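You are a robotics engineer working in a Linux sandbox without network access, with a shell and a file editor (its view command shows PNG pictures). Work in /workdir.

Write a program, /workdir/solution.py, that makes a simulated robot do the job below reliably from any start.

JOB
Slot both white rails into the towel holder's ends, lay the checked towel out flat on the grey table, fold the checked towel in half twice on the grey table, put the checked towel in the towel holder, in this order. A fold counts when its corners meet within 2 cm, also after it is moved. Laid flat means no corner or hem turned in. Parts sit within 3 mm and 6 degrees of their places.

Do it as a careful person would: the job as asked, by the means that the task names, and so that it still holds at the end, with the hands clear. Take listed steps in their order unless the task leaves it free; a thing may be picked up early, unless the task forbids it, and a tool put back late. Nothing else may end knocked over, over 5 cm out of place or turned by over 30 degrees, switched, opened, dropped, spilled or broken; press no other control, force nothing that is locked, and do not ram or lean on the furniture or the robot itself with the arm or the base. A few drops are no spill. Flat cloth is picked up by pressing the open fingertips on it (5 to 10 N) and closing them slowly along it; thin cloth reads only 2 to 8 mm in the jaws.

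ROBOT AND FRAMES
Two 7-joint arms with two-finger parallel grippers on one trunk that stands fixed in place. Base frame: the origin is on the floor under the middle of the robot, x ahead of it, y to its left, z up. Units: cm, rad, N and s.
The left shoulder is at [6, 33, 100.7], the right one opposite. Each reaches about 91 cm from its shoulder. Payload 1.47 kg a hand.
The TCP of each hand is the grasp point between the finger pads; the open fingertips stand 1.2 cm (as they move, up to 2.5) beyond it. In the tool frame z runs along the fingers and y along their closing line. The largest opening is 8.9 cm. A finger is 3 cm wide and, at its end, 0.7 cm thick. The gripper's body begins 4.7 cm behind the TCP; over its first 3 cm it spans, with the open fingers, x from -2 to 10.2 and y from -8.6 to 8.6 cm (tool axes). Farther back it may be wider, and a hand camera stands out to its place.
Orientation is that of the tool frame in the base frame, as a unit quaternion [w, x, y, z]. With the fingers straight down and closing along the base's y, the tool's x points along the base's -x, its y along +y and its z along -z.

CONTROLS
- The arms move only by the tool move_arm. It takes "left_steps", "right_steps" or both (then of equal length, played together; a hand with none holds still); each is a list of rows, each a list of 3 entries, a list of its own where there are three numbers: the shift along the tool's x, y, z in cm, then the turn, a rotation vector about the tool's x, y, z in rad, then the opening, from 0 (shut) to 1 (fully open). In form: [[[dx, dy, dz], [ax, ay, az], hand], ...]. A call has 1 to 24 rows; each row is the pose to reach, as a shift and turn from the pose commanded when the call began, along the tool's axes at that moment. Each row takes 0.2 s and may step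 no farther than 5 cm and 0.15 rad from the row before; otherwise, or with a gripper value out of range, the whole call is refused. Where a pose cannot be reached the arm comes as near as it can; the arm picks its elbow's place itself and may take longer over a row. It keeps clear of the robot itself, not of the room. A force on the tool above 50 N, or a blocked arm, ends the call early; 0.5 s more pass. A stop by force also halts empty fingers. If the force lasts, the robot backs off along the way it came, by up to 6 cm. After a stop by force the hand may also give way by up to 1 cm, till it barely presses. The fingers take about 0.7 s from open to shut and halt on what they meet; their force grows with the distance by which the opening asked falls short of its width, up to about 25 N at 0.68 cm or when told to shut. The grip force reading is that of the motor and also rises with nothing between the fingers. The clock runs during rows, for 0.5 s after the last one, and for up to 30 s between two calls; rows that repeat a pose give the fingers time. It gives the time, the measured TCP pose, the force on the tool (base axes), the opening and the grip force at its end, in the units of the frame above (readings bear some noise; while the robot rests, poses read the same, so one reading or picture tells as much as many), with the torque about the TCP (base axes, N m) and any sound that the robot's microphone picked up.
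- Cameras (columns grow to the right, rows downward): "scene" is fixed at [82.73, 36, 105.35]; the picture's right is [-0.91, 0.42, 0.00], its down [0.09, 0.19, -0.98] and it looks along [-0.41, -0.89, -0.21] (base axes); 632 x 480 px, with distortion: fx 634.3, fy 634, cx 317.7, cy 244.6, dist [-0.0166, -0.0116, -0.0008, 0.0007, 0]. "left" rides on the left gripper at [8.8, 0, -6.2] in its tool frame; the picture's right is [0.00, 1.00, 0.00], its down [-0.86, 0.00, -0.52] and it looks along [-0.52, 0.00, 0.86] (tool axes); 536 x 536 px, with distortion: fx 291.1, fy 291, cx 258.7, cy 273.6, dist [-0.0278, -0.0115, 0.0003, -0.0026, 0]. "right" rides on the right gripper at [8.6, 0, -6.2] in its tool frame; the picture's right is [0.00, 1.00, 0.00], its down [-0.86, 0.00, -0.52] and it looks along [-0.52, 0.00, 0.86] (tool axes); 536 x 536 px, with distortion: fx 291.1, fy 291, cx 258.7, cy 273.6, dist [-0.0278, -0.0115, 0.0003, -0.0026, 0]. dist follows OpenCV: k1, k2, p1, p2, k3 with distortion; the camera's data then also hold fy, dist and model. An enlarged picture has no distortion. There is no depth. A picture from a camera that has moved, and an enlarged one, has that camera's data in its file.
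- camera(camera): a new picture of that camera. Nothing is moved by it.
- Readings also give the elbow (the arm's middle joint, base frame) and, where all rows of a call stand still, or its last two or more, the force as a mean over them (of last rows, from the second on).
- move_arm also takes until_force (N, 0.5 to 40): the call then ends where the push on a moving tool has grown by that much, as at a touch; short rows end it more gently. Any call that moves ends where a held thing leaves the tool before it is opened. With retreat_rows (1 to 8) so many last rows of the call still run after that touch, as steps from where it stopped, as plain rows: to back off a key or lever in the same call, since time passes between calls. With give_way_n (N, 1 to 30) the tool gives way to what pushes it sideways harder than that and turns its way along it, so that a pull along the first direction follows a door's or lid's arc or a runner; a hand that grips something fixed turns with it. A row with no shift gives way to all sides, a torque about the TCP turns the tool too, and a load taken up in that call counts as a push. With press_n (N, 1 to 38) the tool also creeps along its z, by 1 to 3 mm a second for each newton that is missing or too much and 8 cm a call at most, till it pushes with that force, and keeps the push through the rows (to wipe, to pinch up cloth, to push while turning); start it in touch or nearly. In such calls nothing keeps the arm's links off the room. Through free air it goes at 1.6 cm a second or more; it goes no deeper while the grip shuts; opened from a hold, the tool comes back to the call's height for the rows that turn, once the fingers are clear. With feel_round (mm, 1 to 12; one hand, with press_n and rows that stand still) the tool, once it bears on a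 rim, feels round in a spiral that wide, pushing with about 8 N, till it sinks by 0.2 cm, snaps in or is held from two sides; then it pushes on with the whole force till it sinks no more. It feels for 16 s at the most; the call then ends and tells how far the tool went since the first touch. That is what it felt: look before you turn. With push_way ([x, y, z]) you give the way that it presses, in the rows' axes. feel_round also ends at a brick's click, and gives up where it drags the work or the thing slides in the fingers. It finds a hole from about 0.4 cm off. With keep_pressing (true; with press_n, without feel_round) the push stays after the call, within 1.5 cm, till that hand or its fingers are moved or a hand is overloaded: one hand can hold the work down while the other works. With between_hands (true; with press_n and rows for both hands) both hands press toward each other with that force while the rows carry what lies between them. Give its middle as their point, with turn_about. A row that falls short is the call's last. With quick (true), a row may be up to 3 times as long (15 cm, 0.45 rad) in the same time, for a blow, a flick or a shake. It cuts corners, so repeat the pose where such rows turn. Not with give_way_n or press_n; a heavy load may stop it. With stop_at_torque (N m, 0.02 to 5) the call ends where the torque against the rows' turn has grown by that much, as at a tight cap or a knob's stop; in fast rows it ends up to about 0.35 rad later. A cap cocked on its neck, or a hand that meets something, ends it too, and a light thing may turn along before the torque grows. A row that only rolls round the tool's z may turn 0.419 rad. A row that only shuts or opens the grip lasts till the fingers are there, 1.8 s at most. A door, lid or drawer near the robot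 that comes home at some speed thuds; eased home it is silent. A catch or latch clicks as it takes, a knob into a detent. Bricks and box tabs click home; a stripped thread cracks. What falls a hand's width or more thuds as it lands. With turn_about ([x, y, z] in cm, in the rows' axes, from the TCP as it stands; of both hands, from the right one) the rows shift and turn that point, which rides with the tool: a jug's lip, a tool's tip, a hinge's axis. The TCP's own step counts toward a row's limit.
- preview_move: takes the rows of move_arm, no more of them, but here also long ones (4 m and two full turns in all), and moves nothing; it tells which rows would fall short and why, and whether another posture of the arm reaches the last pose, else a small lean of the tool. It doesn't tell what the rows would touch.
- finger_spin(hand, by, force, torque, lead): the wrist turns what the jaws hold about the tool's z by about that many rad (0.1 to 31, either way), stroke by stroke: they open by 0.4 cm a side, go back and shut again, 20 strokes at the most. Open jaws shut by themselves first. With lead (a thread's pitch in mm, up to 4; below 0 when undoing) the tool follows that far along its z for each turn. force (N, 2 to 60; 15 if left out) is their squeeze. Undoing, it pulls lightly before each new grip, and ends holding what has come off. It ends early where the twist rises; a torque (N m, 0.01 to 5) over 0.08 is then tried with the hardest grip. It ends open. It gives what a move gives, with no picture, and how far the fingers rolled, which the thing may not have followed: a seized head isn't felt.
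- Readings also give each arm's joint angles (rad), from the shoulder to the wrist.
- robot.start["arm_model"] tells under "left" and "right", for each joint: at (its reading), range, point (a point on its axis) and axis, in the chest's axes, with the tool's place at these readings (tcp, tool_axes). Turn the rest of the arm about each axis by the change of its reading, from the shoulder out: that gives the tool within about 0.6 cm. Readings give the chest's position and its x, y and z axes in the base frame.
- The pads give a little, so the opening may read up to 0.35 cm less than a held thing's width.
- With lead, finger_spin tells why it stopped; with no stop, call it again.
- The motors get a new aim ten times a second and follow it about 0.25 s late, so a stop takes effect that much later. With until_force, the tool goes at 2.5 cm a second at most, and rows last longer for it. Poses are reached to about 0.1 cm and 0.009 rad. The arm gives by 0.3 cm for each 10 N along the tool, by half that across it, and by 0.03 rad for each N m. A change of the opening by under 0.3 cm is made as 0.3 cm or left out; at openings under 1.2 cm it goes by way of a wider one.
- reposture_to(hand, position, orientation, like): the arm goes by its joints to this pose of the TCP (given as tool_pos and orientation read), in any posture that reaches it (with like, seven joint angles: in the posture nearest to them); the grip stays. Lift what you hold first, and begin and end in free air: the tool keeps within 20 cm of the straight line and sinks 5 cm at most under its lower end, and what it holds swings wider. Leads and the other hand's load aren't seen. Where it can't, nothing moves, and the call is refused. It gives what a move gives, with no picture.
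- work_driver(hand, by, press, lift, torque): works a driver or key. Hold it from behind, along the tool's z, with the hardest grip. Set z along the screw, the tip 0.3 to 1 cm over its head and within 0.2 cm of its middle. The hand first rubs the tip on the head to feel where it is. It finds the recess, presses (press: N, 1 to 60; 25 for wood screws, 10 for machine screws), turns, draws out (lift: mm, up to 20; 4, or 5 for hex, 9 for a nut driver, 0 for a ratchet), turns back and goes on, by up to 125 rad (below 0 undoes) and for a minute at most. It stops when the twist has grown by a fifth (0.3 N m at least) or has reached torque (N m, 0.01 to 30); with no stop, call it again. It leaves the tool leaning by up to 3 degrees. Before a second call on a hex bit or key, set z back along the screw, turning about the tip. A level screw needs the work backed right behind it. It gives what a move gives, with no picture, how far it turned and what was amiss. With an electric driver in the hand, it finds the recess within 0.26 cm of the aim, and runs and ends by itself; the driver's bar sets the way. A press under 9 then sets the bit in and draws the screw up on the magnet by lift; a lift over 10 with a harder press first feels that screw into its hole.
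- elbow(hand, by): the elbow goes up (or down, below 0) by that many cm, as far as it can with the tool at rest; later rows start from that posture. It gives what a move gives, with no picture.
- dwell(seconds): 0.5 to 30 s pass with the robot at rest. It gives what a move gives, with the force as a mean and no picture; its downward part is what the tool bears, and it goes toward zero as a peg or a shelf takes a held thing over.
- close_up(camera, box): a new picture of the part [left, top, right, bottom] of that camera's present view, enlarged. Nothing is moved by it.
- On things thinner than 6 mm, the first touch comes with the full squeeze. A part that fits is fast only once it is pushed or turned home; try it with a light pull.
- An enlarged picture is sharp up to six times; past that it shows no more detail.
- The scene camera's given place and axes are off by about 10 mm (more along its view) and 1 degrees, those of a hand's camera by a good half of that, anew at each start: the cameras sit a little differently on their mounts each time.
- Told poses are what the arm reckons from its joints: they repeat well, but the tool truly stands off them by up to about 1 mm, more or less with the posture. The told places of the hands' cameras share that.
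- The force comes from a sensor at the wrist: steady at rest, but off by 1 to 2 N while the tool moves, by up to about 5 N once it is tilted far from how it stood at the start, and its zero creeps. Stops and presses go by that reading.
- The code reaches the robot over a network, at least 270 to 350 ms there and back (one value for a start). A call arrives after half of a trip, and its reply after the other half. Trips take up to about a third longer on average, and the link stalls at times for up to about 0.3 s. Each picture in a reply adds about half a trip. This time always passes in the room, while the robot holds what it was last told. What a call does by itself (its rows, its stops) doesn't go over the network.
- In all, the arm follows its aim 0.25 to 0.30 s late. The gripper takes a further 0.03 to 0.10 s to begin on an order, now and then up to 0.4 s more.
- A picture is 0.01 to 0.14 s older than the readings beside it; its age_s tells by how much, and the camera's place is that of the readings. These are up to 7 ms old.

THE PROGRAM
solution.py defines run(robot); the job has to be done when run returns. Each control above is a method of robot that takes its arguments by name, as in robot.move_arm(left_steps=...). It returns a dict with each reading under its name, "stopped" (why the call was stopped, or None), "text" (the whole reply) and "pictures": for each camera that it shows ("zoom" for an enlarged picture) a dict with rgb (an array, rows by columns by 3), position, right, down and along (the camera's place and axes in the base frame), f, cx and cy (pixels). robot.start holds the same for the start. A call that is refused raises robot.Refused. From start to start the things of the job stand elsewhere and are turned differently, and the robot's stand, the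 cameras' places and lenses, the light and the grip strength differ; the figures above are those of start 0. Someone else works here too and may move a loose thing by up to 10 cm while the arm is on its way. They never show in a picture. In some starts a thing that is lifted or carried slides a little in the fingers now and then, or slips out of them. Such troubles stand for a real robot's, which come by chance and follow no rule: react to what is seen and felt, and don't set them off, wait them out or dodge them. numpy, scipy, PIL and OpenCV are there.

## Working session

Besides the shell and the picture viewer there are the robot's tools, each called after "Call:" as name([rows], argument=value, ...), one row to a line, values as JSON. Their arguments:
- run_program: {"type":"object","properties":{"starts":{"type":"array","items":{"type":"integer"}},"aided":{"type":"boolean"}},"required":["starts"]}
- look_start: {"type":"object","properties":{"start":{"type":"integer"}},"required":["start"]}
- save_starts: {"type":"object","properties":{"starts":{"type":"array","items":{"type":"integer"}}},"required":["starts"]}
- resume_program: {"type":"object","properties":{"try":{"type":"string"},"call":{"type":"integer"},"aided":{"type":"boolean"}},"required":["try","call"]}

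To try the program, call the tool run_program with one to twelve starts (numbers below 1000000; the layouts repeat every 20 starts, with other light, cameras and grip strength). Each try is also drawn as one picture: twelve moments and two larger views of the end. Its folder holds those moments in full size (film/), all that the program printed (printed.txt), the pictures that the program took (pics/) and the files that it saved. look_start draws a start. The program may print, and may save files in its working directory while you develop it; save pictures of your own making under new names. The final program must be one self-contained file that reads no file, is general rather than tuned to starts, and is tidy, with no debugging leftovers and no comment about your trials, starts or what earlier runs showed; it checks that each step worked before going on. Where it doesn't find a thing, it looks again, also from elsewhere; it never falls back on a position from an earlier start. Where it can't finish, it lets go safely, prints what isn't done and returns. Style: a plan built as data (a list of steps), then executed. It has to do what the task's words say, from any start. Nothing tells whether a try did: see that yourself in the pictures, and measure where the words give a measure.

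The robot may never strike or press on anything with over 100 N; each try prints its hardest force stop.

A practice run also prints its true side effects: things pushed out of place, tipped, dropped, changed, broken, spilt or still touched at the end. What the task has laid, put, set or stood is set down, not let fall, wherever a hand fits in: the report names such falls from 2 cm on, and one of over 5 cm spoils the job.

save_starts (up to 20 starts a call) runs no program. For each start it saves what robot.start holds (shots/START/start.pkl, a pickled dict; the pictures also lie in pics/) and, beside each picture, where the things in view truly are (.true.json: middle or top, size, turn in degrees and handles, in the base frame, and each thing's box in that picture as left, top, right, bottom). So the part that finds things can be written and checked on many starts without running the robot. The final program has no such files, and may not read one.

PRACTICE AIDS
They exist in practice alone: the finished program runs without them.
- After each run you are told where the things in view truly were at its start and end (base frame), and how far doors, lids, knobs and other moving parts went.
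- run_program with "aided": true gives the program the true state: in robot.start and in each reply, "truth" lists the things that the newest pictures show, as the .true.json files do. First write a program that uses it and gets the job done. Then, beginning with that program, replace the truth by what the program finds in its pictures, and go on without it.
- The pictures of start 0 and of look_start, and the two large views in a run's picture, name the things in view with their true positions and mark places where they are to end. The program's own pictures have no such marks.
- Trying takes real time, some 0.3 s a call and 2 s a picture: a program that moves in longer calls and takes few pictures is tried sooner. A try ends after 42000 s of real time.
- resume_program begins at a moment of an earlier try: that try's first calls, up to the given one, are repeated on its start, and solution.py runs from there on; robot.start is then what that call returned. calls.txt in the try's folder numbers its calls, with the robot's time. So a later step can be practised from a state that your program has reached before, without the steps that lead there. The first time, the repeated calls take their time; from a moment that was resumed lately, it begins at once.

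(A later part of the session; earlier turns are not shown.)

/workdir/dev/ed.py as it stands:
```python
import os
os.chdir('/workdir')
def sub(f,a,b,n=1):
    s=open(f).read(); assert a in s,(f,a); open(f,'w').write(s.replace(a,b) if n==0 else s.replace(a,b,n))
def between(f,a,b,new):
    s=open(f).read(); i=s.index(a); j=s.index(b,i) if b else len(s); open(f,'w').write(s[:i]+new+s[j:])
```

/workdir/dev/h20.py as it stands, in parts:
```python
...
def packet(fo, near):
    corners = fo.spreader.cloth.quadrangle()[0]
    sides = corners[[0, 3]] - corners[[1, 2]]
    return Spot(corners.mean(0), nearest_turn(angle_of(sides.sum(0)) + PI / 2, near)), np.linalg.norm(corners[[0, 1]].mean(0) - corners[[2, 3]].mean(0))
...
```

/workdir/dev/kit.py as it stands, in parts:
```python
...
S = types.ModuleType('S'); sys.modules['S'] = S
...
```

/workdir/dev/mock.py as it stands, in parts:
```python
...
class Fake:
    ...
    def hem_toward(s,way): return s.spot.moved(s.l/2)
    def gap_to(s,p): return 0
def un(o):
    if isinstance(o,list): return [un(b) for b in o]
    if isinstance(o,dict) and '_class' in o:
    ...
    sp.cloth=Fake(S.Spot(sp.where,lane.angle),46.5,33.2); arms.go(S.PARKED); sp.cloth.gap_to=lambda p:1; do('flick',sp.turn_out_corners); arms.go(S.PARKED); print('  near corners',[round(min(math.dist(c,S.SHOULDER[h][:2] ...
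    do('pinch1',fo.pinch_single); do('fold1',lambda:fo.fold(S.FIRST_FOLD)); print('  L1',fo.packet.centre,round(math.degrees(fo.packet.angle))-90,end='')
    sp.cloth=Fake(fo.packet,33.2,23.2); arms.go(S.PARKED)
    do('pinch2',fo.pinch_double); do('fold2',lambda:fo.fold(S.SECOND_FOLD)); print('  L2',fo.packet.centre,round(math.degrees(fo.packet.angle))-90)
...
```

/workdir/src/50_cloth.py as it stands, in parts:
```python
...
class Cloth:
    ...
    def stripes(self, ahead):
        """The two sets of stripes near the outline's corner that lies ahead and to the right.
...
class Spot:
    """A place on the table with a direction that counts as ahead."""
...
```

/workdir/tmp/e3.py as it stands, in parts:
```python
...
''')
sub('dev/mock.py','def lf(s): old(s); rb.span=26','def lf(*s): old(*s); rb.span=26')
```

```bash
cd /workdir; cat src/70_folds*
```

```text
# ---------------------------------------------------------------- folding the towel

CREASE_GAP, RIDGE_GAP, RIDGE_STANDS = 4.8, 5.1, 3.1
HEM_INSET, CLOSED_INSET = 1.8, 1.0
RIDGE_LIFT = 4.0
TWO_LAYERS = (0.325, 1.0)
RUN_UP, LOW_LEAN, RETREAT = 14.0, 0.75, 2.8


@dataclass
class Fold:
    """How a fold is made: the hands pinch the crease at both ends, lift it and lay it down toward the robot.

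    turn is the hands' yaw against the way ahead, and landing tells what the place needs where the towel is laid.
    lean is how far the hands lie back as the towel first touches: the less it bends there, the less its layers shift.
    """
    double: bool
    turn: float
    lean: float
    landing: Needs


FIRST_FOLD = Fold(False, PI / 2, 0.6, Needs(
    (0.5, 1.1),
    (("anything", 3.5, (12, 15, 17, 17)), ("low things", 2, (18, 0, 18, 17)), ("tall things", 2, (22, 20, 25, 17))),
    ((SHOULDER["left"], (10, 0), 40, 67), (SHOULDER["right"], (-10, 0), 34, 67), (SHOULDER["right"], (-19, 15), 28, 99),
     (SHOULDER["right"], (-11, -15), 34, 99),
     (np.zeros(2), (-19, 15), 28, 99), (SHOULDER["left"], (23, 15), 40, 78), (SHOULDER["right"], (23, -15), 40, 78))))
SECOND_FOLD = Fold(True, 3 * PI / 2, 1.4, Needs(
    (-0.35, 0.1),
    (("anything", 5, (9, 15, 14, 12)), ("low things", 2, (20, 0, 13, 13)), ("tall things", 2, (22, 9, 13, 21))),
    ((SHOULDER["left"], (20, 10), 40, 77), (SHOULDER["right"], (20, -10), 40, 77), (SHOULDER["left"], (-8, 10), 50, 99),
     (SHOULDER["right"], (-8, -10), 45, 99), (np.zeros(2), (-8, 0), 46, 99))))

Outline = collections.namedtuple("Outline", "ground distance length width turn")
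HALF = Outline(TABLE_Z + 0.4, 36, TOWEL_WIDTH, TOWEL_LENGTH / 2, PI / 2)
QUARTER = Outline(TABLE_Z + 0.8, 30, TOWEL_LENGTH / 2, TOWEL_WIDTH / 2, 0.0)
STOWED = QUARTER._replace(ground=FLOOR_Z + 0.8)
CORNER_PLAY, STRAY_WHITE = 2.15, 6.0


class Folder(TowelHands):
    """Folds the flat towel. packet is where it lies after a fold, facing its hems.

    The flat towel's far right corner stays on top through both folds; margins tells how far the stripes run from it.
    shear is how much longer the flat towel's diagonal to the far left is than the other one.
    """

    def __init__(self, arms, spreader):
        super().__init__(arms)
        self.spreader = spreader
        self.packet = self.crease = self.half = self.flap = self.margins = self.shear = None

    def find_crease(self, fold):
        """Finds the line that halves the towel's long sides; gives where the hands are to pinch it, along those sides."""
        corners = self.spreader.cloth.quadrangle()[0]
        ends, sides = (corners[[0, 2]] + corners[[1, 3]]) / 2, corners[[0, 3]] - corners[[1, 2]]
        left, right = HEM_INSET, CLOSED_INSET if fold.double else HEM_INSET
        ahead = self.packet.angle - PI / 2 if fold.double else self.spreader.lane.angle
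        self.crease = Spot(ends.mean(0), nearest_turn(angle_of(ends[1] - ends[0]) - PI / 2, ahead)).moved(0, (right - left) / 2)
        self.half = (np.linalg.norm(ends[1] - ends[0]) - left - right) / 2
        self.flap = np.linalg.norm(sides, axis=1).mean() / 2
        self.turns = dict.fromkeys(HANDS, fold.turn + nearest_turn(angle_of(sides.sum(0)) - self.crease.angle, 0))
        log("crease", self.crease.centre, math.degrees(self.crease.angle), "skew", 1000 * (self.turns["left"] - fold.turn))
        self.arms.go(self.pair(self.crease, self.half + 4, 21, gap=CREASE_GAP))
        return {hand: (self.crease.at(0, SIDE[hand] * self.half), self.crease.angle + self.turns[hand]) for hand in HANDS}

    def pinch_single(self):
        places, cloth = self.find_crease(FIRST_FOLD), self.spreader.cloth
        corners = cloth.quadrangle()[0]
        self.margins = cloth.stripes(self.crease.angle).offsets
        self.shear = sum(np.linalg.norm(corner - corners.mean(0)) * np.sign(np.prod(self.crease.locate(corner))) for corner in corners)
        log("margins", self.margins, "shear", self.shear)
        self.pinch(places, CREASE_GAP)
        truth('scene')

    def pinch_ridge(self, hand, point, yaw, shifts):
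        """Pinches a ridge in both layers; tries it at these shifts across the crease till the lower one comes along.

        The fingers press only till the ridge stands, since they would pin the lower layer down.
        """
        for shift in shifts:
            places = {hand: (point + shift * heading(self.crease.angle), yaw)}
            self.touch_down(places, RIDGE_GAP)
            self.work_jaws(places, [RIDGE_GAP, *np.linspace(RIDGE_GAP, RIDGE_STANDS, 5)], press_n=PRESS)
            self.work_jaws(places, [RIDGE_STANDS] * 3 + [2.2, 0.0], rise=0.8)
            log("pinch", [(hand, self.arms.fingertips(hand), self.arms.width(hand), self.arms.force(hand)[2])])
            if not excess(self.arms.width(hand), *TWO_LAYERS):
                self.arms.holding.add(hand)
                return
            self.flatten_ridge(places)
        raise Missed("the jaws do not catch the lower layer")

    def flatten_ridge(self, places):
        self.arms.go(self.over(places, TABLE_Z + 0.4, 0.0), step=1.4)
        self.unpinch(places, CREASE_GAP, HOVER_Z)

    def pinch_double(self):
        """Raises a ridge from the edge where the layers are joined, and then pinches it at the hems, which shear has set apart."""
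        places = self.find_crease(SECOND_FOLD)
        self.pinch_ridge("right", *places["right"], (0.0, 0.4, -0.4))
        span = 2 * self.half - 3
        lifted = self.crease.at(0, span - math.sqrt(span**2 - RIDGE_LIFT**2) - self.half)
        self.move(self.over({"right": (lifted, places["right"][1])}, TABLE_Z + 0.3 + RIDGE_LIFT, 0.0), step=1.4)
        try:
            self.pinch_ridge("left", *places["left"], np.sign(self.shear) * (min(0.4 * abs(self.shear), 0.45) + np.array([0.0, 0.4, -0.5])))
        except Missed:
            self.flatten_ridge({"right": places["right"]})
            raise
        truth('scene')

    def fold_path(self, fold, landing, lean):
        """The legs that carry the hanging towel to a landing, that lay it down there in one quick stroke, and that leave it.

        The stroke swings the hems out, so that they trail as they touch and no corner turns under. It ends with a jerk,
        which takes up the slack that friction would leave in the outer layers. Each stage is a way ahead of where
        the crease is to lie, a height and a lean.
        """
        crease, drop, low = self.crease, self.flap - 1.2, min(lean, LOW_LEAN)
        end = landing.moved(-drop / 2)
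        start = end.moved(drop + RUN_UP)
        carry = [self.pair(Spot(crease.centre + share * (start.centre - crease.centre), crease.angle + share * (start.angle - crease.angle)),
                           self.half, drop + 4) for share in np.linspace(0, 1, 5)] + [self.pair(start, self.half, drop + 3.5, lean)]
        swing = [(drop + RUN_UP - back, drop + over, lean) for back, over in ((5, 3), (10, 3), (5, 3), (0, 3), (9, -2), (16, -9))]
        down = [(9.5, 4, (lean + low) / 2)] if fold.double else [(13.5, 6.5, lean), (9, 3.5, lean)]
        jerk = [(ahead, height, low) for ahead, height in ((7.5, 1.5), (7.5, 1.5), (10, 2.3), (13, 3), (13, 3), (3.5, 2), (1.5, 1.2), (0.5, 1), (0, 0.8))]
        leave = [(-RETREAT * math.sin(low), 0.35 + RETREAT * math.cos(low), low), (4, 19, low)]
        return carry, *([self.pair(end.moved(ahead), self.half, height, leant, gap) for ahead, height, leant in part]
                        for part, gap in ((swing + down + jerk, 0.0), (leave, 1.5)))

    def choose_landing(self, fold):
        """The best place for the folded towel that the arms can follow it to, and the lean that they manage there."""
        landings = list(self.spreader.table.spots(*fold.landing))
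        for k, less in sorted(itertools.product(range(len(landings)), range(4)), key=lambda way: way[0] + 5 * way[1]):
            way = landings[k], fold.lean * (1 - 0.15 * less)
            if self.arms.can_go(*itertools.chain(*self.fold_path(fold, *way))):
                return way
        return landings[0], 0.3

    def fold(self, fold):
        """Lifts the pinched crease and lays the towel down."""
        landing, lean = self.choose_landing(fold)
        log("landing", landing.centre, math.degrees(landing.angle), lean)
        carry, stroke, leave = self.fold_path(fold, landing, lean)
        self.move(carry[0], step=2.5)
        truth('scene')
        if fold.double and min(self.arms.width(hand) for hand in HANDS) < TWO_LAYERS[0]:
            raise Slipped("the lower layer has left the jaws")
        self.move(*carry[1:], step=2, rest=3)
        log("hover", [self.arms.readings[hand + "_joint angles"] for hand in HANDS])
        truth('scene')
        self.arms.dash(stroke)
        log("laid", [self.arms.readings[hand + "_joint angles"] for hand in HANDS])
        truth('scene')
        self.spreader.where, self.packet = landing.centre, Spot(landing.centre, landing.angle + fold.double * PI / 2)
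        self.arms.holding.clear()
        self.arms.go({hand: self.arms.shifted(hand, 0, 1.5) for hand in HANDS})
        with contextlib.suppress(Trouble):
            self.arms.go(leave[0], step=1)
            self.arms.go(leave[1])
        log("left", [self.arms.readings[hand + "_joint angles"] for hand in HANDS])
        with contextlib.suppress(Trouble):
            self.arms.park()

    def locate(self, outline):
        """Finds where the folded towel lies now."""
        corners = self.spreader.observe(outline.distance, outline.ground).quadrangle()[0]
        angle = angle_of((corners[[0, 3]] - corners[[1, 2]]).sum(0)) + outline.turn
        self.packet = Spot(corners.mean(0), nearest_turn(angle, self.packet.angle))
        self.spreader.hems = left_of(heading(angle))
        dump("packet", self.packet)

    def top_corner(self, stripes):
        """The top layer's corner, as its stripes place it."""
        inward = [nearest_turn(shift, 1.0, CHECK_SIZE) for shift in stripes.offsets - self.margins]
        return Corner(stripes.corner + np.linalg.solve(stripes.ways, inward), np.array([-left_of(stripes.ways[0]), left_of(stripes.ways[1])]), 0.0)

    def corner_spread(self, top):
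        """How far apart the four corners of the twice folded towel lie.

        Inner layers show where they stand proud of the top one. The bottom layer is as much too narrow as the top one is too wide.
        """
        cloth = self.spreader.cloth
        around = cloth.outline[np.linalg.norm(cloth.outline - top.tip, axis=1) < 4 + cloth.gap_to(top.tip)]
        beside, beyond = ((top.tip - around) @ top.edges.T).max(0)
        one, other = sorted(cloth.quadrangle()[0], key=lambda corner: corner @ top.edges[0])[2:]
        lag = max(2 * math.dist(top.tip, crossing((top.tip, top.edges[0]), (one, unit(other - one)))) + 0.5 - TOWEL_WIDTH, 0)
        log("proud", beyond, beside, "lag", lag)
        return max(math.dist(*pair) for pair in itertools.combinations([(0, 0), (-0.6 * beside, beside), (beyond - 0.1, -lag)], 2))

    def check(self, outline):
        """Sees from the folded towel's outline and stripes that its corners meet."""
        self.locate(outline)
        cloth = self.spreader.cloth
        (corners, stray), stripes = cloth.quadrangle(), cloth.stripes(self.packet.angle)
        sides, (length, width) = side_lengths(corners), cloth.chart.box_round(cloth.mask)[2:]
        self.spreader.top_corner = top = self.top_corner(stripes)
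        spread = math.dist(top.tip, stripes.corner) if outline is HALF else self.corner_spread(top)
        log("spread", spread, "stray white", stripes.stray, top.tip)
        log("folded", sides, stray, (length, width), corners.ravel())
        truth()
        if max(spread, stray, length - outline.length, width - outline.width, abs(sides[1] - sides[3])) > CORNER_PLAY or stripes.stray > STRAY_WHITE:
            raise Trouble("the towel's corners do not meet")
        if outline is not STOWED and self.spreader.table.room(corners, "low things").min() < 0:
            raise Trouble("the folded towel does not lie on the bare table")
```

```bash
cd /workdir; cat src/50_cloth.py; cat dev/w1.py | head -60; cat dev/h30.py; cat dev/h9.py
```

```text
# ---------------------------------------------------------------- seeing the towel and the free table

TOWEL_LENGTH, TOWEL_WIDTH = 47.2, 33.2
CLOTH_Z = TABLE_Z + 0.2
OUTLINE_STEP = 0.15
TRUE_CORNER = 1.5
CHECK_SIZE = 5.93
Stripes = collections.namedtuple("Stripes", "corner ways offsets stray")


def is_yellow(tones):
    return (tones[..., 1] > 0.38) & (tones[..., 1] > 1.9 * tones[..., 0])


def fit_line(points):
    """A point on the line through the points, its direction from the first to the last, and their scatter."""
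    middle = points.mean(0)
    _, spread, ways = np.linalg.svd(points - middle, full_matrices=False)
    return middle, ways[0] * math.copysign(1.0, ways[0] @ (points[-1] - points[0])), spread[1] / math.sqrt(len(points))


def crossing(one, other):
    """Where two lines, each a point and a direction, meet."""
    return one[0] + one[1] * ((other[0] - one[0]) @ left_of(other[1])) / (one[1] @ left_of(other[1]) + 1e-9)


def side_lengths(corners):
    return np.linalg.norm(corners - np.roll(corners, -1, 0), axis=1)


@dataclass
class Corner:
    """A pointed place of the towel's outline; its edges lead anticlockwise and clockwise from the tip.

    The lower the flaw, the more it looks like a true corner that lies flat.
    """
    tip: np.ndarray
    edges: np.ndarray
    flaw: float

    @property
    def inward(self):
        return unit(self.edges.sum(0))


class Cloth:
    """The towel as one picture shows it, taken to lie at height z. Short of x = brink, the ground is the floor."""

    def __init__(self, view, near, brink, z=CLOTH_Z):
        self.chart = chart = Chart(near, 42, 0.14)
        self.tones, seen = chart.draw(view, z)
        self.yellow = is_yellow(self.tones) & seen
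        warmth = ndimage.gaussian_filter(self.tones[..., 0] + self.tones[..., 1], 0.7)
        light, share = (ndimage.gaussian_filter(layer, 7) for layer in (self.tones[..., 2] * self.yellow, 1.0 * self.yellow))
        striped = ((warmth > 0.13) & (self.tones[..., 0] < 0.18) & ((self.tones[..., 2] + 0.25) * share > light) &
                   chart.grown(self.yellow, 1.2) & seen & (chart.points[..., 0] > brink + 1))
        mask = (striped | self.yellow) & (warmth > cv2.dilate(warmth, chart.disc(0.3)) / 2)
        patches = chart.patches(chart.tidy(mask, 0.55, 0.15), 25)
        if not patches:
            raise Trouble("the towel is not in sight")
        self.mask = ndimage.binary_fill_holes(patches[0])
        self.area = self.mask.sum() * chart.cell**2
        self.centre = chart.points[self.mask].mean(0)
        self.unseen = chart.grown(~seen, 0.8)
        self.cut_at = chart.points[self.mask & self.unseen]
        self.outline = self._trace()

    def _trace(self):
        """Evenly spaced points round the towel, anticlockwise."""
        contour = max(cv2.findContours(self.mask.astype(np.uint8), cv2.RETR_EXTERNAL, cv2.CHAIN_APPROX_NONE)[0], key=len)
        points = ndimage.gaussian_filter1d(self.chart.place(contour[:, 0]), 1.2, axis=0, mode="wrap")
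        if cv2.contourArea(points.astype(np.float32), oriented=True) < 0:
            points = points[::-1]
        run = np.concatenate([[0], np.cumsum(np.linalg.norm(np.diff(points, axis=0), axis=1))])
        return np.stack([np.interp(np.arange(0, run[-1], OUTLINE_STEP), run, column) for column in points.T], axis=1)

    def at(self, layer, points):
        column, row = np.moveaxis(np.clip(self.chart.pixel(points).round().astype(int), 0, self.chart.size - 1), -1, 0)
        return layer[row, column]

    def corners(self):
        """The pointed places of the outline, the most corner-like first."""
        span = round(2.5 / OUTLINE_STEP)
        before, after = self.outline - np.roll(self.outline, span, 0), np.roll(self.outline, -span, 0) - self.outline
        turns = np.arctan2(before[:, 0] * after[:, 1] - before[:, 1] * after[:, 0], (before * after).sum(1))
        peaks = np.flatnonzero((turns > 0.7) & (turns == ndimage.maximum_filter1d(turns, 2 * span, mode="wrap")))
        return sorted((self._corner(k) for k in peaks if not self.at(self.unseen, self.outline[k])),
                      key=lambda corner: corner.flaw)

    def _corner(self, index):
        """A true corner is square and sharp, and holds one plain, evenly lit check with a stripe on each side."""
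        steps = np.arange(round(0.7 / OUTLINE_STEP), round(5.5 / OUTLINE_STEP))
        lines = [fit_line(self.outline.take(index + side * steps, axis=0, mode="wrap")) for side in (1, -1)]
        edges, tip = np.array([line[1] for line in lines]), self.outline[index]
        bluntness = np.linalg.norm(crossing(*lines) - tip)
        if bluntness < 1.2:
            tip = crossing(*lines)
        grid = tip + np.moveaxis(np.meshgrid(*[np.arange(1.2, 6.7, 0.2)] * 2, indexing="ij"), 0, -1) @ edges
        yellow, light = self.at(self.yellow, grid), self.at(self.tones[..., 2], grid)
        flaws = [abs(edges[0] @ edges[1]) / 0.4, max(line[2] for line in lines) / 0.3, bluntness / 1.5,
                 (1 - yellow[:12, :12].mean()) / 0.2, light[:12, :12].std() / 0.15,
                 yellow[12:, :12].mean(1).min(), yellow[:12, 12:].mean(0).min()]
        return Corner(tip, edges, float(np.linalg.norm(flaws)))

    def tip_toward(self, way):
        """The most corner-like place at the end of the towel that reaches farthest this way."""
        tip = self.outline[np.argmax(self.outline @ way)]
        for corner in self.corners():
            if (tip - corner.tip) @ way < (6 if corner.flaw < TRUE_CORNER else 1.5):
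                return corner
        around = self.chart.points[self.mask]
        inward = angle_of(around[np.linalg.norm(around - tip, axis=1) < 6].mean(0) - tip)
        return Corner(tip, np.array([heading(inward - PI / 4), heading(inward + PI / 4)]), 3.0)

    def side_line(self, start, way, length):
        """The line that fits the outline beside a stretch from start along way, and how far the outline covers that."""
        offsets = self.outline - start
        along = offsets @ way
        near = np.flatnonzero((along > 1) & (along < length) & (abs(offsets @ left_of(way)) < 0.7 + 0.12 * along))
        if len(near) < 10:
            return (start, way, math.inf), 0.0
        return fit_line(self.outline[near[np.argsort(along[near])]]), len(near) * OUTLINE_STEP

    def hem_toward(self, way):
        """The middle of a hem that lies open this way, facing outward, or None. Its corners may be turned in a little."""
        for corner, side in itertools.product(self.corners(), (1, -1)):
            along = corner.edges[0 if side > 0 else 1]
            if corner.flaw > TRUE_CORNER + 1 or side * left_of(along) @ way > -0.75:
                continue
            (point, along, scatter), covered = self.side_line(corner.tip, along, TOWEL_WIDTH - 6)
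            outward = -side * left_of(along)
            start = point + along * ((corner.tip - point) @ along)
            band = (self.outline[abs((self.outline - start) @ outward + 4) < 4] - start) @ along
            first = max(band.min(), -2) if corner.flaw > 1 else 0
            log("hem?", corner.tip, corner.flaw, scatter, covered, band.max() - first)
            if scatter < 0.75 and covered > TOWEL_WIDTH - 12 and -3.5 < band.max() - first - TOWEL_WIDTH < 1.5:
                return Spot(start + along * (first + TOWEL_WIDTH / 2), angle_of(outward))
        return None

    def gap_to(self, point):
        return np.linalg.norm(self.outline - point, axis=1).min()

    def quadrangle(self):
        """The corners of the four-sided figure that fits the outline, anticlockwise from the start of a long side.

        Also gives how far the outline strays from that figure.
        """
        corners = rectangle(*self.chart.box_round(self.mask))
        for _ in range(3):
            lines = []
            for start, end in zip(corners, np.roll(corners, -1, 0)):
                along = (self.outline - start) @ unit(end - start)
                aside = abs((self.outline - start) @ left_of(unit(end - start)))
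                near = (along > 1.5) & (along < np.linalg.norm(end - start) - 1.5) & (aside < 4)
                if near.sum() < 10:
                    return corners, math.inf
                lines.append(fit_line(self.outline[near]))
            corners = np.array([crossing(lines[k - 1], lines[k]) for k in range(4)])
        border = np.concatenate([np.linspace(start, end, 40) for start, end in zip(corners, np.roll(corners, -1, 0))])
        gaps = np.linalg.norm(border[:, None] - self.outline, axis=2)
        return corners, max(gaps.min(1).max(), gaps.min(0).max() - 0.3)

    def stripes(self, ahead):
        """The two sets of stripes near the outline's corner that lies ahead and to the right.

        Each set has a way that leads inward across it, and an offset from that corner. stray is the white area that is in neither.
        """
        chart, corners, yellowness = self.chart, self.quadrangle()[0], self.tones[..., 1]
        corner = corners[np.argmax(corners @ heading(ahead - PI / 4))]
        near = ~chart.grown(~self.mask, 1.0) & (np.linalg.norm(chart.points - corner, axis=-1) < 19)
        white = chart.points[near & (yellowness < 0.6 * np.median(yellowness[self.mask]))] - corner
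        ways, offsets = np.zeros((2, 2)), np.zeros(2)
        for k, inward in enumerate((ahead + PI, ahead + PI / 2)):
            trials = [heading(inward + turn) for turn in np.linspace(-0.12, 0.12, 49)]
            counts = np.array([np.histogram(white @ way % CHECK_SIZE, 120, (0, CHECK_SIZE))[0] for way in trials], float)
            best, place = np.unravel_index(ndimage.gaussian_filter1d(counts, 6, mode="wrap").argmax(), counts.shape)
            ways[k], offsets[k] = trials[best], (place + 0.5) / 120 * CHECK_SIZE
        off_stripe = abs((white @ ways.T - offsets + CHECK_SIZE / 2) % CHECK_SIZE - CHECK_SIZE / 2).min(1) > 0.7
        return Stripes(corner, ways, offsets, off_stripe.sum() * chart.cell**2)


@dataclass
class Spot:
    """A place on the table with a direction that counts as ahead."""
    centre: np.ndarray
    angle: float

    def at(self, ahead, left=0.0):
        return self.centre + ahead * heading(self.angle) + left * left_of(heading(self.angle))

    def moved(self, ahead, left=0.0):
        return Spot(self.at(ahead, left), self.angle)

    def locate(self, point):
        """How far ahead and to the left a point lies."""
        offset = np.asarray(point)[:2] - self.centre
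        return offset @ heading(self.angle), offset @ left_of(heading(self.angle))

    def border(self, behind, ahead, right, left):
        corners = [self.at(-behind, -right), self.at(ahead, -right), self.at(ahead, left), self.at(-behind, left)]
        return np.concatenate([np.linspace(corners[k - 1], corners[k], 24) for k in range(4)])


class Table:
    """Where the table top is free, as far as it has been seen."""

    def __init__(self, views, near, holder):
        self.chart = chart = Chart(near, 52, 0.5)
        seen_at_all, taken = np.zeros((2, chart.size, chart.size), bool)
        edges = []
        for view in views:
            tones, seen = chart.draw(view)
            towel = chart.grown(chart.tidy(is_yellow(tones) & seen, 1.0, 0.5), 2.0)
            taken |= seen & ~towel & (np.linalg.norm(tones[..., :2], axis=-1) > 0.17)
            seen_at_all |= seen
            edges += self._edges(tones, seen & ~towel, near)
        if not edges:
            raise Trouble("the table's edge is not in sight")
        self.edge = max(edges)
        taken = chart.tidy(taken, 1.0, 1.0) | ~seen_at_all
        box = chart.fill(rectangle(holder.centre, holder.angle, *HOLDER_SIZE[:2]))
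        brink = chart.points[..., 0] < self.edge
        tall = taken & seen_at_all & ~chart.grown(box, 6) & ~chart.grown(brink, 2)
        self._to = {"anything": self._distances(taken | box | brink), "low things": self._distances(tall | box),
                    "tall things": self._distances(tall)}

    def _edges(self, tones, seen, near):
        """The x of every long, sharp step between the robot and the given place; the last is the table's edge."""
        steps = np.linalg.norm(tones[3:] - tones[:-3], axis=-1)
        steps = ndimage.maximum_filter1d(steps, 3, axis=0)
        usable = seen[3:] & seen[:-3] & (abs(self.chart.points[3:, :, 1] - near[1]) < 22)
        return [x for x, row, use in zip(self.chart.points[:, 0, 0], steps, usable)
                if x < near[0] - 10 and use.sum() > 50 and np.percentile(row[use], 35) > 0.12]

    def _distances(self, taken):
        return self.chart.cell * (ndimage.distance_transform_edt(~taken) - ndimage.distance_transform_edt(taken))

    def room(self, points, to="anything"):
        """How far the points are from things on the table; "anything" takes in the table's edge."""
        column, row = np.moveaxis(np.clip(self.chart.pixel(points).round().astype(int), 0, self.chart.size - 1), -1, 0)
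        return self._to[to][row, column]

    def spots(self, turns, zones, spans):
        """Places for a piece of work, the best first, each well apart from the ones before.

        turns is the range of their direction, against the mean direction of the two arms. Each zone names what
        to keep clear of, by how much, and how far the work extends behind, ahead, to the right and to the left.
        Each span names a point of the robot, a point ahead and to the left of the spot, and a range of distances.
        """
        centres = self.chart.points[::2, ::2].reshape(-1, 2)
        centres = centres[self.room(centres) > 8]
        natural = np.mean([np.arctan2(*(centres - SHOULDER[hand][:2]).T[::-1]) for hand in HANDS], axis=0)
        angles, costs = np.radians(np.arange(-60, 61, 4)), []
        for angle in angles:
            spot = Spot(np.zeros(2), angle)
            cost = 150 * excess(angle - natural, *turns)**2 + 3 * (angle - natural - np.mean(turns))**2
            for to, wanted, extent in zones:
                cost += 40 * np.maximum(1 - self.room(centres[:, None] + spot.border(*extent), to).min(1) / wanted, 0)**2
            for anchor, point, least, most in spans:
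                cost += excess(np.linalg.norm(centres + spot.at(*point) - anchor[:2], axis=1), least, most)**2 / 6
            costs.append(cost)
        costs = np.array(costs)
        for _ in range(12):
            k, j = np.unravel_index(costs.argmin(), costs.shape)
            log("spot", centres[j], math.degrees(angles[k]), float(costs[k, j]), [float(self.room(Spot(centres[j], angles[k]).border(*extent), to).min()) for to, _, extent in zones], np.array([np.linalg.norm(Spot(centres[j], angles[k]).at(*point) - anchor[:2]) for anchor, point, _, _ in spans]).round())
            yield Spot(centres[j], angles[k])
            costs[np.hypot(30 * (angles[:, None] - angles[k]), np.linalg.norm(centres - centres[j], axis=1)) < 4] = np.inf


"""packet checks with their true corners"""
from kit import *
from p1 import rect
import re
def samples(*runs):
    for d in sorted(sum([glob.glob(f'/workdir/runs/{a}*') for a in runs],[])):
        try: L=open(d+'/log.txt').read().splitlines()
        except: continue
        packs=sorted(glob.glob(d+'/dump_*_packet.pkl'),key=lambda f:int(f.split('_')[-2]))
        P=[undump(f) for f in packs]
        step=''; used=0
        for i,l in enumerate(L):
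            if l.startswith('STEP'): step=l
            if l.startswith('folded') and i+1<len(L) and 'pairs' in L[i+1]:
                v=np.array([float(x) for x in re.findall(r'-?\d+\.\d*|inf',l)][7:15]).reshape(4,2)
                k=next((k for k in range(used,len(P)) if np.linalg.norm(P[k].centre-v.mean(0))<0.02),None)
                if k is None: continue
                used=k+1
                t=[float(x) for x in re.findall(r'-?\d+\.\d*',L[i+1])]
                C=np.array(t[:12]).reshape(4,3)+[t[12],t[13],74]
                n=int(packs[k].split('_')[-2])
                kind='c1' if 'first' in step else 'c2' if 'second' in step else 'c3' if 'lies folded' in step else 'sl'
                yield dict(run=d[14:],kind=kind,C=C,packet=P[k],file=f'{d}/dump_{n-1:02d}_cloth.pkl',quad=v,spread=max(t[-6:]) if kind!='c1' else max(t[-6:-4]))
if __name__=='__main__':
    kinds=sys.argv[1].split(','); ims=[]
    for s in samples(*sys.argv[2:]):
        if s['kind'] not in kinds: continue
        p,C=s['packet'],s['C']; view=undump(s['file'])[0]
        loc=np.array([[*p.locate(c),c[2]-74] for c in C]); o=np.argsort(-loc[:,2])
        print(s['run'],s['kind'],s['spread'],'  '.join('%d:(%5.1f %5.1f %3.1f)'%(k,*loc[k]) for k in range(4)))
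        z=75.4 if s['kind']=='c3' else 74.6; cell=.075
        im=np.ascontiguousarray(rect(view,p,z,15,11,cell)[...,::-1])
        for k in range(4):
            q=view.on_plane(view.project(C[k][None]),z)[0] if hasattr(view,'on_plane') else C[k]
            a,b=p.locate(q); cv2.circle(im,(int((a+15)/cell),int((11-b)/cell)),2,[(0,0,255),(255,0,0),(255,255,0),(255,0,255)][k],-1)
        cv2.putText(im,f"{s['run'][-3:]} {s['kind']} {s['spread']}",(4,14),0,.5,(0,0,255),1,cv2.LINE_AA); ims.append(im)
    while len(ims)%5: ims.append(ims[0]*0)
    cv2.imwrite('/workdir/tmp/m.png',np.vstack([np.hstack(ims[k:k+5]) for k in range(0,len(ims),5)]))
_begin = begin
_FOLDED = []
def begin(step):
    t = _ARMS[0].readings['t']
    again = 'a corner' in step.name or 'lay the towel flat' in step.name
    if 'fold it in half' in step.name: _FOLDED.append(t)
    if (_FOLDED and again) or (t > CAP and ('a corner' in step.name or 'rail' in step.name)): raise SystemError('time')
    _begin(step)
CAP = 620
def run(robot):
    arms = Arms(robot)
    try: print([s.name for s in execute(make_plan(arms), arms)])
    except SystemError: print('time cap')
_begin = begin
def begin(step):
    if _ARMS[0].readings['t'] > CAP and ('a corner' in step.name or 'rail' in step.name or 'flat' in step.name): raise SystemError('time')
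    _begin(step)
CAP = 1150
def run(robot):
    arms = Arms(robot)
    try: print([s.name for s in execute(make_plan(arms), arms)])
    except SystemError: print('time cap')
```

```bash
cd /workdir; cat src/10_arms.py; cat src/90_plan.py
```

```text
# ---------------------------------------------------------------- arms

SHOULDER = {"left": np.array([6.0, 33.0, 100.7]), "right": np.array([6.0, -33.0, 100.7])}
WRIST_BACK, WRIST_ASIDE, WRIST_RANGE = 24.68, 7.6, 63.8
FULL_GAP, FINGER_WIDTH, FINGER_THICKNESS = 8.89, 3.0, 0.7
ROWS_PER_CALL = 24
ROW_TURN = 0.135


def orientation(yaw, lean=(0.0, 0.0)):
    """Tool axes with the fingers down, turned by yaw and then leant toward the given (x, y).

    At yaw 0 the jaws close along y and the camera is on the robot's side.
    """
    tip = Rotation.from_rotvec([lean[1], -lean[0], 0.0])
    return (tip * Rotation.from_euler("z", yaw)).as_matrix() @ np.diag([-1.0, 1.0, -1.0])


def outward(hand, pos):
    return unit(np.asarray(pos)[:2] - SHOULDER[hand][:2])


def easy_yaw(hand, pos):
    """The yaw in the middle of the wrist's range."""
    return angle_of(outward(hand, pos)) + PI


def closing_yaw(hand, pos, line):
    """The easier of the two yaws that close the jaws along this line."""
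    return nearest_turn(angle_of(line) - PI / 2, easy_yaw(hand, pos))


def stretch(hand, pos, axes):
    """How far the wrist is from the shoulder in this pose."""
    span = np.asarray(pos) - WRIST_BACK * axes[:, 2] - SHOULDER[hand]
    along = span @ axes[:, 2]
    return math.hypot(along, math.sqrt(max(span @ span - along**2, 0.0)) - WRIST_ASIDE)


def lean_to_reach(hand, pos, lean=(0.0, 0.0), way=None, limit=WRIST_RANGE):
    """The given lean, with as little added along way (default: outward) as brings pos into reach."""
    out = outward(hand, pos)
    way = out if way is None else unit(way) * math.copysign(1.0, np.dot(way, out))
    lean = np.asarray(lean, float)
    amounts = np.arange(0.0, 1.8, 0.01)
    spans = []
    for amount in amounts:
        spans.append(stretch(hand, pos, orientation(0.0, lean + amount * way)))
        if spans[-1] <= limit:
            break
    return lean + amounts[int(np.argmin(spans))] * way


def tip_length(gap):
    """How far the fingertips stand beyond the TCP at this opening."""
    return 2.5 - 0.0155 * gap**2


@dataclass
class Aim:
    """Where a hand is to go. A yaw or gap of None stays as it is."""
    pos: np.ndarray
    yaw: float = None
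    gap: float = None
    lean: tuple = (0.0, 0.0)

    @classmethod
    def of(cls, pos, axes):
        fingers = axes[:, 2]
        sideways = np.linalg.norm(fingers[:2])
        lean = fingers[:2] * math.atan2(sideways, -fingers[2]) / max(sideways, 1e-9)
        turn = orientation(0.0, lean).T @ axes
        return cls(pos, -math.atan2(turn[1, 0], turn[0, 0]), None, lean)


def fingertips_at(hand, point, yaw, gap=None, lean=(0.0, 0.0)):
    """The pose that has the fingertips over this point, with their lowest edge at its height.

    Near the table the hand leans for reach across its closing line, so that both fingers stay level.
    """
    pos, length = np.asarray(point, float) + [0, 0, 2.5], tip_length(gap or 0.0)
    half_size = np.array([FINGER_WIDTH / 2, (gap or 0.0) / 2 + FINGER_THICKNESS])
    low = point[2] < TABLE_Z + 10 and abs(heading(yaw) @ outward(hand, pos)) > 0.5
    for _ in range(3):
        full_lean = lean_to_reach(hand, pos, lean, heading(yaw) if low else None)
        axes = orientation(yaw, full_lean)
        pos = point - length * axes[:, 2] + [0, 0, half_size @ abs(axes[2, :2])]
    return Aim(pos, yaw, gap, full_lean)


PARKED = {"left": Aim(np.array([28.0, 38.0, 108.0]), PI, FULL_GAP),
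          "right": Aim(np.array([21.0, -66.0, 108.0]), PI, FULL_GAP)}
PLAIN_POSTURE = {"left": [-0.2, 0.0, 0.0, 2.1, 0.0, 1.2, 0.0], "right": [-1.1, -0.2, 0.0, 2.1, 0.0, 1.2, 0.0]}
CLEAR_Z = 98.0


class Arms:
    """Moves the hands along straight legs and keeps their latest readings."""

    def __init__(self, robot):
        self.robot = robot
        self.readings = dict(robot.start)
        self.gap = {hand: self.width(hand) for hand in HANDS}
        self.holding = set()

    def call(self, control, **arguments):
        try:
            reply = getattr(self.robot, control)(**arguments)
        except self.robot.Refused as refusal:
            raise Trouble(f"{control} was refused: {refusal}") from refusal
        if control != "preview_move":
            self.readings.update(reply)
        return reply

    def pos(self, hand):
        return np.array(self.readings[hand + "_tool_pos"], float)

    def axes(self, hand):
        w, x, y, z = self.readings[hand + "_orientation"]
        return Rotation.from_quat([x, y, z, w]).as_matrix()

    def width(self, hand):
        return self.readings[hand + "_gripper_width"]

    def force(self, hand):
        return np.array(self.readings[hand + "_wrist_force"], float)

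    def here(self, hand):
        """The present pose as an Aim."""
        aim = Aim.of(self.pos(hand), self.axes(hand))
        roll = self.readings[hand + "_joint angles"][6] * (1 if hand == "left" else -1)
        return replace(aim, yaw=nearest_turn(aim.yaw, easy_yaw(hand, aim.pos) + roll, 2 * PI), gap=self.gap[hand])

    def _frames(self, legs, step):
        """Poses, one for each row, that lead through the legs; a leg maps hands to Aims."""
        last = {hand: self.here(hand) for leg in legs for hand in leg}
        frames = []
        for leg in legs:
            goal = dict(last)
            for hand, aim in leg.items():
                pos = np.asarray(aim.pos, float)
                yaw = last[hand].yaw if aim.yaw is None else nearest_turn(aim.yaw, easy_yaw(hand, pos), 2 * PI)
                goal[hand] = Aim(pos, yaw, last[hand].gap if aim.gap is None else aim.gap, lean_to_reach(hand, pos, aim.lean))
            count = max(max(np.linalg.norm(goal[hand].pos - last[hand].pos) / step,
                            math.hypot(goal[hand].yaw - last[hand].yaw,
                                       np.linalg.norm(goal[hand].lean - last[hand].lean)) / ROW_TURN, 1)
                        for hand in goal)
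            while True:
                part = [{hand: self._between(hand, last[hand], goal[hand], share) for hand in goal}
                        for share in np.linspace(0, 1, math.ceil(count) + 1)]
                turns = [Rotation.from_matrix(a[hand][1].T @ b[hand][1]).magnitude()
                         for a, b in zip(part, part[1:]) for hand in goal]
                if max(turns) <= ROW_TURN or count > 150:
                    break
                count *= 1.15
            frames += part[1:]
            last = goal
        return frames

    @staticmethod
    def _between(hand, start, end, share):
        pos = start.pos + share * (end.pos - start.pos)
        lean = lean_to_reach(hand, pos, start.lean + share * (end.lean - start.lean), limit=WRIST_RANGE + 0.7)
        return pos, orientation(start.yaw + share * (end.yaw - start.yaw), lean), end.gap

    def _rows(self, frames):
        rows = {}
        for hand in frames[0]:
            pos, axes = self.pos(hand), self.axes(hand)
            rows[hand + "_steps"] = [
                [(axes.T @ (p - pos)).tolist(), Rotation.from_matrix(axes.T @ r).as_rotvec().tolist(),
                 float(np.clip(gap / FULL_GAP, 0, 1))] for p, r, gap in (frame[hand] for frame in frames)]
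        return rows

    def _away(self, frame):
        """How far the hands are from a frame; a radian counts as 5 cm."""
        return max(math.dist(pos, self.pos(hand)) + 5 * Rotation.from_matrix(axes.T @ self.axes(hand)).magnitude()
                   for hand, (pos, axes, _) in frame.items())

    def play(self, frames, **options):
        """Runs the frames. True if they all ran, False if a touch that was asked for ended them.

        After a row that falls just short, the rest still run, with leave to take a longer step.
        """
        while frames:
            part, frames = frames[:ROWS_PER_CALL], frames[ROWS_PER_CALL:]
            reply = self.call("move_arm", **self._rows(part), **options)
            self.gap.update({hand: frame[2] for hand, frame in part[-1].items()})
            stopped, reached = reply["stopped"], min(range(len(part)), key=lambda k: self._away(part[k]))
            if stopped and "left the tool" in stopped:
                if any(f"{hand} hand" in stopped for hand in self.holding):
                    raise Slipped(stopped)
                frames = part[reached:] + frames
            elif stopped and "until_force" in options and "limit" not in stopped:
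                return False
            elif stopped:
                raise (OutOfReach if "blocked" in stopped else Trouble)(stopped)
            elif "out of reach" in reply["text"]:
                log("SHORT", reply["t"], reached, len(part), self._away(part[reached]), [line for line in reply["text"].splitlines() if "out of reach" in line], [reply[hand + "_joint angles"] for hand in part[0]])
                if self._away(part[reached]) > 1.8:
                    raise OutOfReach(next(line for line in reply["text"].splitlines() if "out of reach" in line))
                frames, options["quick"] = part[reached + 1:] + frames, "press_n" not in options
        return True

    def go(self, *legs, step=4.5, rest=0, **options):
        """Moves through the legs, at most step a row, then rests for so many rows."""
        frames = self._frames(legs, step)
        return self.play(frames + frames[-1:] * rest, **options)

    def dash(self, legs):
        """Moves through the legs quickly, with one row for each."""
        self.play([{hand: (aim.pos, orientation(aim.yaw, aim.lean), aim.gap) for hand, aim in leg.items()} for leg in legs], quick=True)

    def can_go(self, *legs):
        frames = self._frames(legs, 4.5)
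        keep = np.unique(np.linspace(0, len(frames) - 1, ROWS_PER_CALL).round().astype(int))
        return "every row is in reach" in self.call("preview_move", **self._rows([frames[i] for i in keep]))

    def shifted(self, hand, shift, gap=None):
        """The Aim that moves a hand by a shift without turning it."""
        return Aim(self.pos(hand) + shift, None, gap, self.here(hand).lean)

    def is_parked(self, hand):
        joints = np.subtract(self.readings[hand + "_joint angles"], PLAIN_POSTURE[hand])
        return math.dist(self.pos(hand), PARKED[hand].pos) < 2 and abs(joints[:6]).max() < 1.0

    def park(self, hands=HANDS):
        """Lifts these hands and takes them aside. An arm that has got twisted goes back to its plain posture."""
        hands = [hand for hand in hands if not self.is_parked(hand)]
        if hands:
            with contextlib.suppress(OutOfReach):
                self.go({hand: self.shifted(hand, [0, 0, max(0.0, CLEAR_Z - self.pos(hand)[2])]) for hand in hands},
                        {hand: PARKED[hand] for hand in hands})
        hands = [hand for hand in hands if not self.is_parked(hand)]
        for hand, out in itertools.product(hands, (10, 0, -10)):
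            pos = self.pos(hand)
            if pos[2] < CLEAR_Z - 4:
                with contextlib.suppress(OutOfReach):
                    self.go({hand: Aim(at_height(pos[:2] + out * outward(hand, pos), CLEAR_Z))})
        for hand in hands:
            log("REPOSTURE", hand, self.readings["t"], self.pos(hand), self.readings[hand + "_joint angles"])
            x, y, z, w = Rotation.from_matrix(orientation(PARKED[hand].yaw)).as_quat()
            self.call("reposture_to", hand=hand, position=PARKED[hand].pos.tolist(), orientation=[w, x, y, z], like=PLAIN_POSTURE[hand])
            log("   ->", self.readings["t"], self.pos(hand), self.readings[hand + "_joint angles"])

    def fingertips(self, hand):
        return self.pos(hand) + tip_length(self.width(hand)) * self.axes(hand)[:, 2]


# ---------------------------------------------------------------- the plan

PATIENCE = 2400.0


@dataclass
class Step:
    """act raises Trouble unless it has worked. The hands are then freed, and the work goes back to a named step.

    Where back_to names several, they take turns from one failure to the next.
    """
    name: str
    act: Callable
    free_hands: Callable
    back_to: list
    tries: int = 8


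def clear_away(arms):
    """Opens both hands and takes them away from the work."""
    arms.holding.clear()
    arms.go({hand: arms.shifted(hand, 0, FULL_GAP) for hand in HANDS})
    arms.park()


def make_plan(arms):
    eye = Eye(arms)
    work, spreader = HolderWork(arms, eye), Spreader(arms, eye)
    folder = Folder(arms, spreader)
    stower = Stower(arms, folder, work)
    clear, put_down = partial(clear_away, arms), spreader.put_down
    log(keep(arms, eye, work, spreader, folder, stower))
    aside, rails, survey = "take the hands aside", "find the rails", "find room on the table"
    hang, flat, stowed = "take the towel by a corner", "lay the towel flat", "see that it lies folded in the holder"
    half, quarter = "see that the first fold meets", "see that the second fold meets"
    return [
        Step(aside, arms.park, clear, [aside]),
        Step("calibrate the camera", work.calibrate, clear, [aside]),
        Step(rails, work.inspect, clear, [rails]),
        Step("slot the first rail", partial(work.fill, 1), clear, [rails]),
        Step("slot the second rail", partial(work.fill, 2), clear, [rails]),
        Step(survey, lambda: spreader.survey(work.holder), clear, [survey]),
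        Step(hang, spreader.take_corner, put_down, [hang]),
        Step("take the opposite corner", spreader.take_diagonal, put_down, [hang], 12),
        Step("take it by a hem", spreader.take_hem, put_down, [hang], 12),
        Step("lay it down by that hem", spreader.lay_back, put_down, [hang]),
        Step(flat, spreader.lay_flat, put_down, [hang]),
        Step("pinch its middle", folder.pinch_single, put_down, [flat]),
        Step("fold it in half", partial(folder.fold, FIRST_FOLD), put_down, [hang]),
        Step(half, partial(folder.check, HALF), clear, [half, hang]),
        Step("pinch its new middle", folder.pinch_double, put_down, [half, hang], 12),
        Step("fold it in half again", partial(folder.fold, SECOND_FOLD), put_down, [hang]),
        Step("look at the holder again", stower.confirm_holder, clear, [rails]),
        Step(quarter, partial(folder.check, QUARTER), clear, [quarter, hang]),
        Step("slide the folded towel up to the holder", stower.line_up, clear, [quarter]),
        Step("gather its closed edge", stower.scoop, clear, [quarter]),
        Step("draw it into the holder", stower.tow, put_down, [quarter]),
        Step(stowed, stower.check, clear, [stowed, hang]),
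        Step("take the hands clear", clear, clear, [stowed]),
    ]


def execute(plan, arms):
    """Works through the plan; gives the steps that are left undone."""
    names, failures, index = [step.name for step in plan], collections.Counter(), 0
    while index < len(plan):
        step = plan[index]
        try:
            log(begin(step))
            step.act()
            index += 1
        except Trouble as trouble:
            print(f"Could not {step.name}: {trouble}.")
            log("TROUBLE", repr(trouble))
            with contextlib.suppress(Trouble):
                step.free_hands()
            index = names.index(step.back_to[failures[step.name] % len(step.back_to)])
            failures[step.name] += 1
            if failures[step.name] == step.tries or arms.readings["t"] > PATIENCE:
                break
    return plan[index:]


def run(robot):
    arms = Arms(robot)
    undone = execute(make_plan(arms), arms)
    if undone:
        with contextlib.suppress(Trouble):
            clear_away(arms)
        print("Not done: " + "; ".join(step.name for step in undone) + ".")
    else:
        print("The rails are slotted, and the folded towel is in the holder.")
```

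```bash
cd /workdir; cat dev/kit.py | head -40; cat dev/build.sh; PYTHONPATH=dev python3 - <<'E'
from ed import *
sub('dev/mock.py',"    def gap_to(s,p): return 0\n","    def gap_to(s,p): return 0\n    def stripes(s,a): return types.SimpleNamespace(offsets=np.zeros(2))\n")
sub('dev/mock.py',"sp.cloth=Fake(fo.packet,33.2,23.2)","sp.cloth=Fake(S.Spot(fo.packet.centre,fo.packet.angle+math.pi/2),33.2,23.2)")
sub('dev/mock.py',"print('  L1',fo.packet.centre,round(math.degrees(fo.packet.angle))-90,end='')","print('  L1',fo.packet.centre,round(math.degrees(fo.packet.angle)),end='')")
E
bash dev/build.sh dev/h30.py; python3 dev/undef.py; cd dev; python3 mock.py $(cat all.txt) 2>&1 | tail -90
```

```text
import os, sys, glob, json, pickle, importlib.util, types, time
sys.path.insert(0, '/workdir/dev')
import numpy as np, cv2
from tools import load
from mont import mont
from lay import things
S = types.ModuleType('S'); sys.modules['S'] = S
exec(compile(''.join(open(f).read() for f in sorted(glob.glob('/workdir/src/*.py'))), 'src', 'exec'), S.__dict__)
def sdir(s): return f'/workdir/runs/023_start{s}' if s < 9 else f'/workdir/runs/024_start{s}'
def views(d, mount=None, cam='right'):
    mount = np.zeros(6) if mount is None else mount
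    return [S.View(load(f), mount) for f in sorted(glob.glob(d + f'/pics/*_{cam}.png')) if '/000_' not in f]
np.set_printoptions(precision=2, suppress=True, linewidth=170)
def _r(a): return round(float(a), 2) if isinstance(a, float) else [_r(b) for b in a] if isinstance(a, (list, tuple)) else a
S.log = lambda *a: print(*map(_r, a)); S.dump = lambda *a: None
def undump(f):
    def un(o):
        if isinstance(o, list): return [un(b) for b in o]
        if isinstance(o, dict) and '_class' in o:
            x = object.__new__(getattr(S, o.pop('_class'))); x.__dict__.update(o); return x
        return o
    return un(pickle.load(open(f, 'rb')))
#!/bin/bash
# build.sh [dev files appended] | final
cd /workdir
if [ "$1" == final ]; then cat src/*.py | grep -v -E '^\s*(log|dump|truth)\(' > solution.py; else cat src/*.py dev/log.py $@ > solution.py; fi
python3 -c "import ast;ast.parse(open('solution.py').read())"; date
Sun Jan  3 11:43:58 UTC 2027
undefined set()
unused {'restore', 'peek'}
unknown attrs set()
059_start200 lane [ 58.   -10.17] 4 edge 29.0
   lies at [0. 0.]  near corners [78, 40, 30, 77]  L1 [ 51.   -13.17] 28  L2 [ 56.   -10.17] 0
   route -3 1.1 [ 77.77 -28.4 ] cost 3.8 room 4.242640687119285
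059_start201 lane [ 49.   -16.36] 4 edge 19.0
   lies at [1. 0.]  near corners [73, 37, 22, 68]  L1 [ 49.   -16.36] 28  L2 [ 56.   -17.36] 0
   route -12 0.8 [ 76.29 -41.66] cost 2.0 room 0.5
059_start202 lane [ 53.   -11.76] -4 edge 24.0
   lies at [0. 0.]  near corners [77, 36, 24, 69]  L1 [49.   -7.76] 60  L2 [ 56.   -12.76] 0
   route 88 0.0 [ 41.96 -17.25] cost 0.0 room 3.5
059_start203 lane [49.   -7.75] -4 edge 19.0
   lies at [0. 0.]  near corners [72, 31, 21, 65]  L1 [49.   -9.75] 12  L2 [ 56.   -10.75] 0
   route 102 0.0 [ 42.37 -15.49] cost 0.0 room 4.0
056_start164 lane [51.   -2.59] 12 edge 19.5
   lies at [0. 0.]  near corners [66, 31, 27, 74]  L1 [51.   -7.59] 40  L2 [56.   -2.59] -8
   route -16 0.95 [ 76.82 -32.04] cost 2.8 room 0.5
057_start185 lane [57.   -9.37] -4 edge 29.0
   lies at [0. 0.]  near corners [80, 38, 28, 73]  L1 [52.   -5.37] 60  L2 [56.   -7.37] 0
   route -7 1.05 [ 77.33 -21.02] cost 3.4 room 4.242640687119285
059_start206 lane [47.   -5.52] -4 edge 19.0
   lies at [0. 0.]  near corners [69, 28, 21, 64]  L1 [60.   -2.52] 24  L2 [57.   -8.52] 0
   route 71 0.0 [ 58.39 -14.29] cost 0.0 room 3.640054944640259
059_start207 lane [61.   -7.14] -4 edge 34.0
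   lies at [-0.  0.]  near corners [83, 40, 33, 77]  L1 [55.   -6.14] 24  L2 [56.   -3.14] -8
   route 127 -0.35 [ 45.6  -14.71] cost 0.4 room 0.5
059_start208 lane [63.    6.48] -12 edge 34.0
   lies at [0. 0.]  near corners [85, 38, 42, 78]  L1 [53.   12.48] 20  L2 [59.    7.48] -12
   route 143 -0.85 [44.4   5.65] cost 2.2 room 2.0
059_start209 lane [49.   -7.16] -4 edge 19.0
   lies at [0. 0.]  near corners [72, 30, 22, 65]  L1 [ 56.   -12.16] 56  L2 [56.   -8.16] 0
   route 66 0.0 [ 54.98 -18.95] cost 0.0 room 3.8078865529319543
057_start190 lane [ 52.  -13.2] 0 edge 24.0
   lies at [0. 0.]  near corners [75, 37, 23, 69]  L1 [ 52.  -12.2] 36  L2 [56.  -9.2] 0
   route 168 -1.05 [ 35.96 -25.79] cost 3.3 room 1.0
059_start211 lane [ 58.   -19.48] 4 edge 29.0
   lies at [0. 0.]  near corners [81, 40, 30, 76]  L1 [ 52.   -12.48] 36  L2 [ 55.   -13.48] 0
   route -2 1.3 [ 77.1  -31.39] cost 5.2 room 4.0
057_start192 lane [57.    3.47] 0 edge 29.0
   lies at [0. 0.]  near corners [75, 31, 34, 77]  L1 [50.    3.47] 28  L2 [59.    2.47] -4
   route 11 0.85 [73.73 -6.95] cost 2.2 room 3.905124837953327
059_start213 lane [ 45.   -23.31] -4 edge 19.0
   lies at [0. 0.]  near corners [68, 33, 16, 62]  L1 [ 46.   -22.31] 0   fold2 23 ['left twist 2.5']
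  L2 [ 58.   -24.31] 4
   route 81 0.0 [ 52.39 -27.75] cost 0.0 room 4.0
059_start214 lane [54.    3.38] 0 edge 24.0
   lies at [0. 0.]  near corners [72, 28, 32, 74]  L1 [47.    7.38] 32  L2 [59.    2.38] -4
   route 71 0.0 [59.42 -7.49] cost 0.0 room 3.5355339059327378
057_start195 lane [53.   -9.62] 0 edge 24.0
   lies at [0. 0.]  near corners [75, 35, 25, 71]  L1 [ 51.   -11.62] 36  L2 [56.   -4.62] -8
   route 16 0.95 [ 76.89 -21.57] cost 3.0 room 4.0
056_start177 lane [48.   -7.36] 0 edge 19.0
   lies at [0. 0.]  near corners [69, 30, 21, 66]  L1 [54.   -3.36] 24  L2 [56.   -8.36] 0
   route 0 1.15 [ 76.13 -15.6 ] cost 4.2 room 4.031128874149275
053_start158 lane [54.   -8.82] 4 edge 24.0
   lies at [0. 0.]  near corners [74, 36, 27, 73]  L1 [51.   -7.82] 40  L2 [55.   -3.82] -8
   route 31 0.1 [ 78.57 -30.09] cost 0.1 room 3.0
057_start199 lane [54.    1.57] 0 edge 24.0
   lies at [0. 0.]  near corners [73, 29, 31, 73]  L1 [54.   -4.43] 52  L2 [56.   -3.43] -8
   route 140 -0.75 [35.13 -4.33] cost 1.7 room 2.0
```

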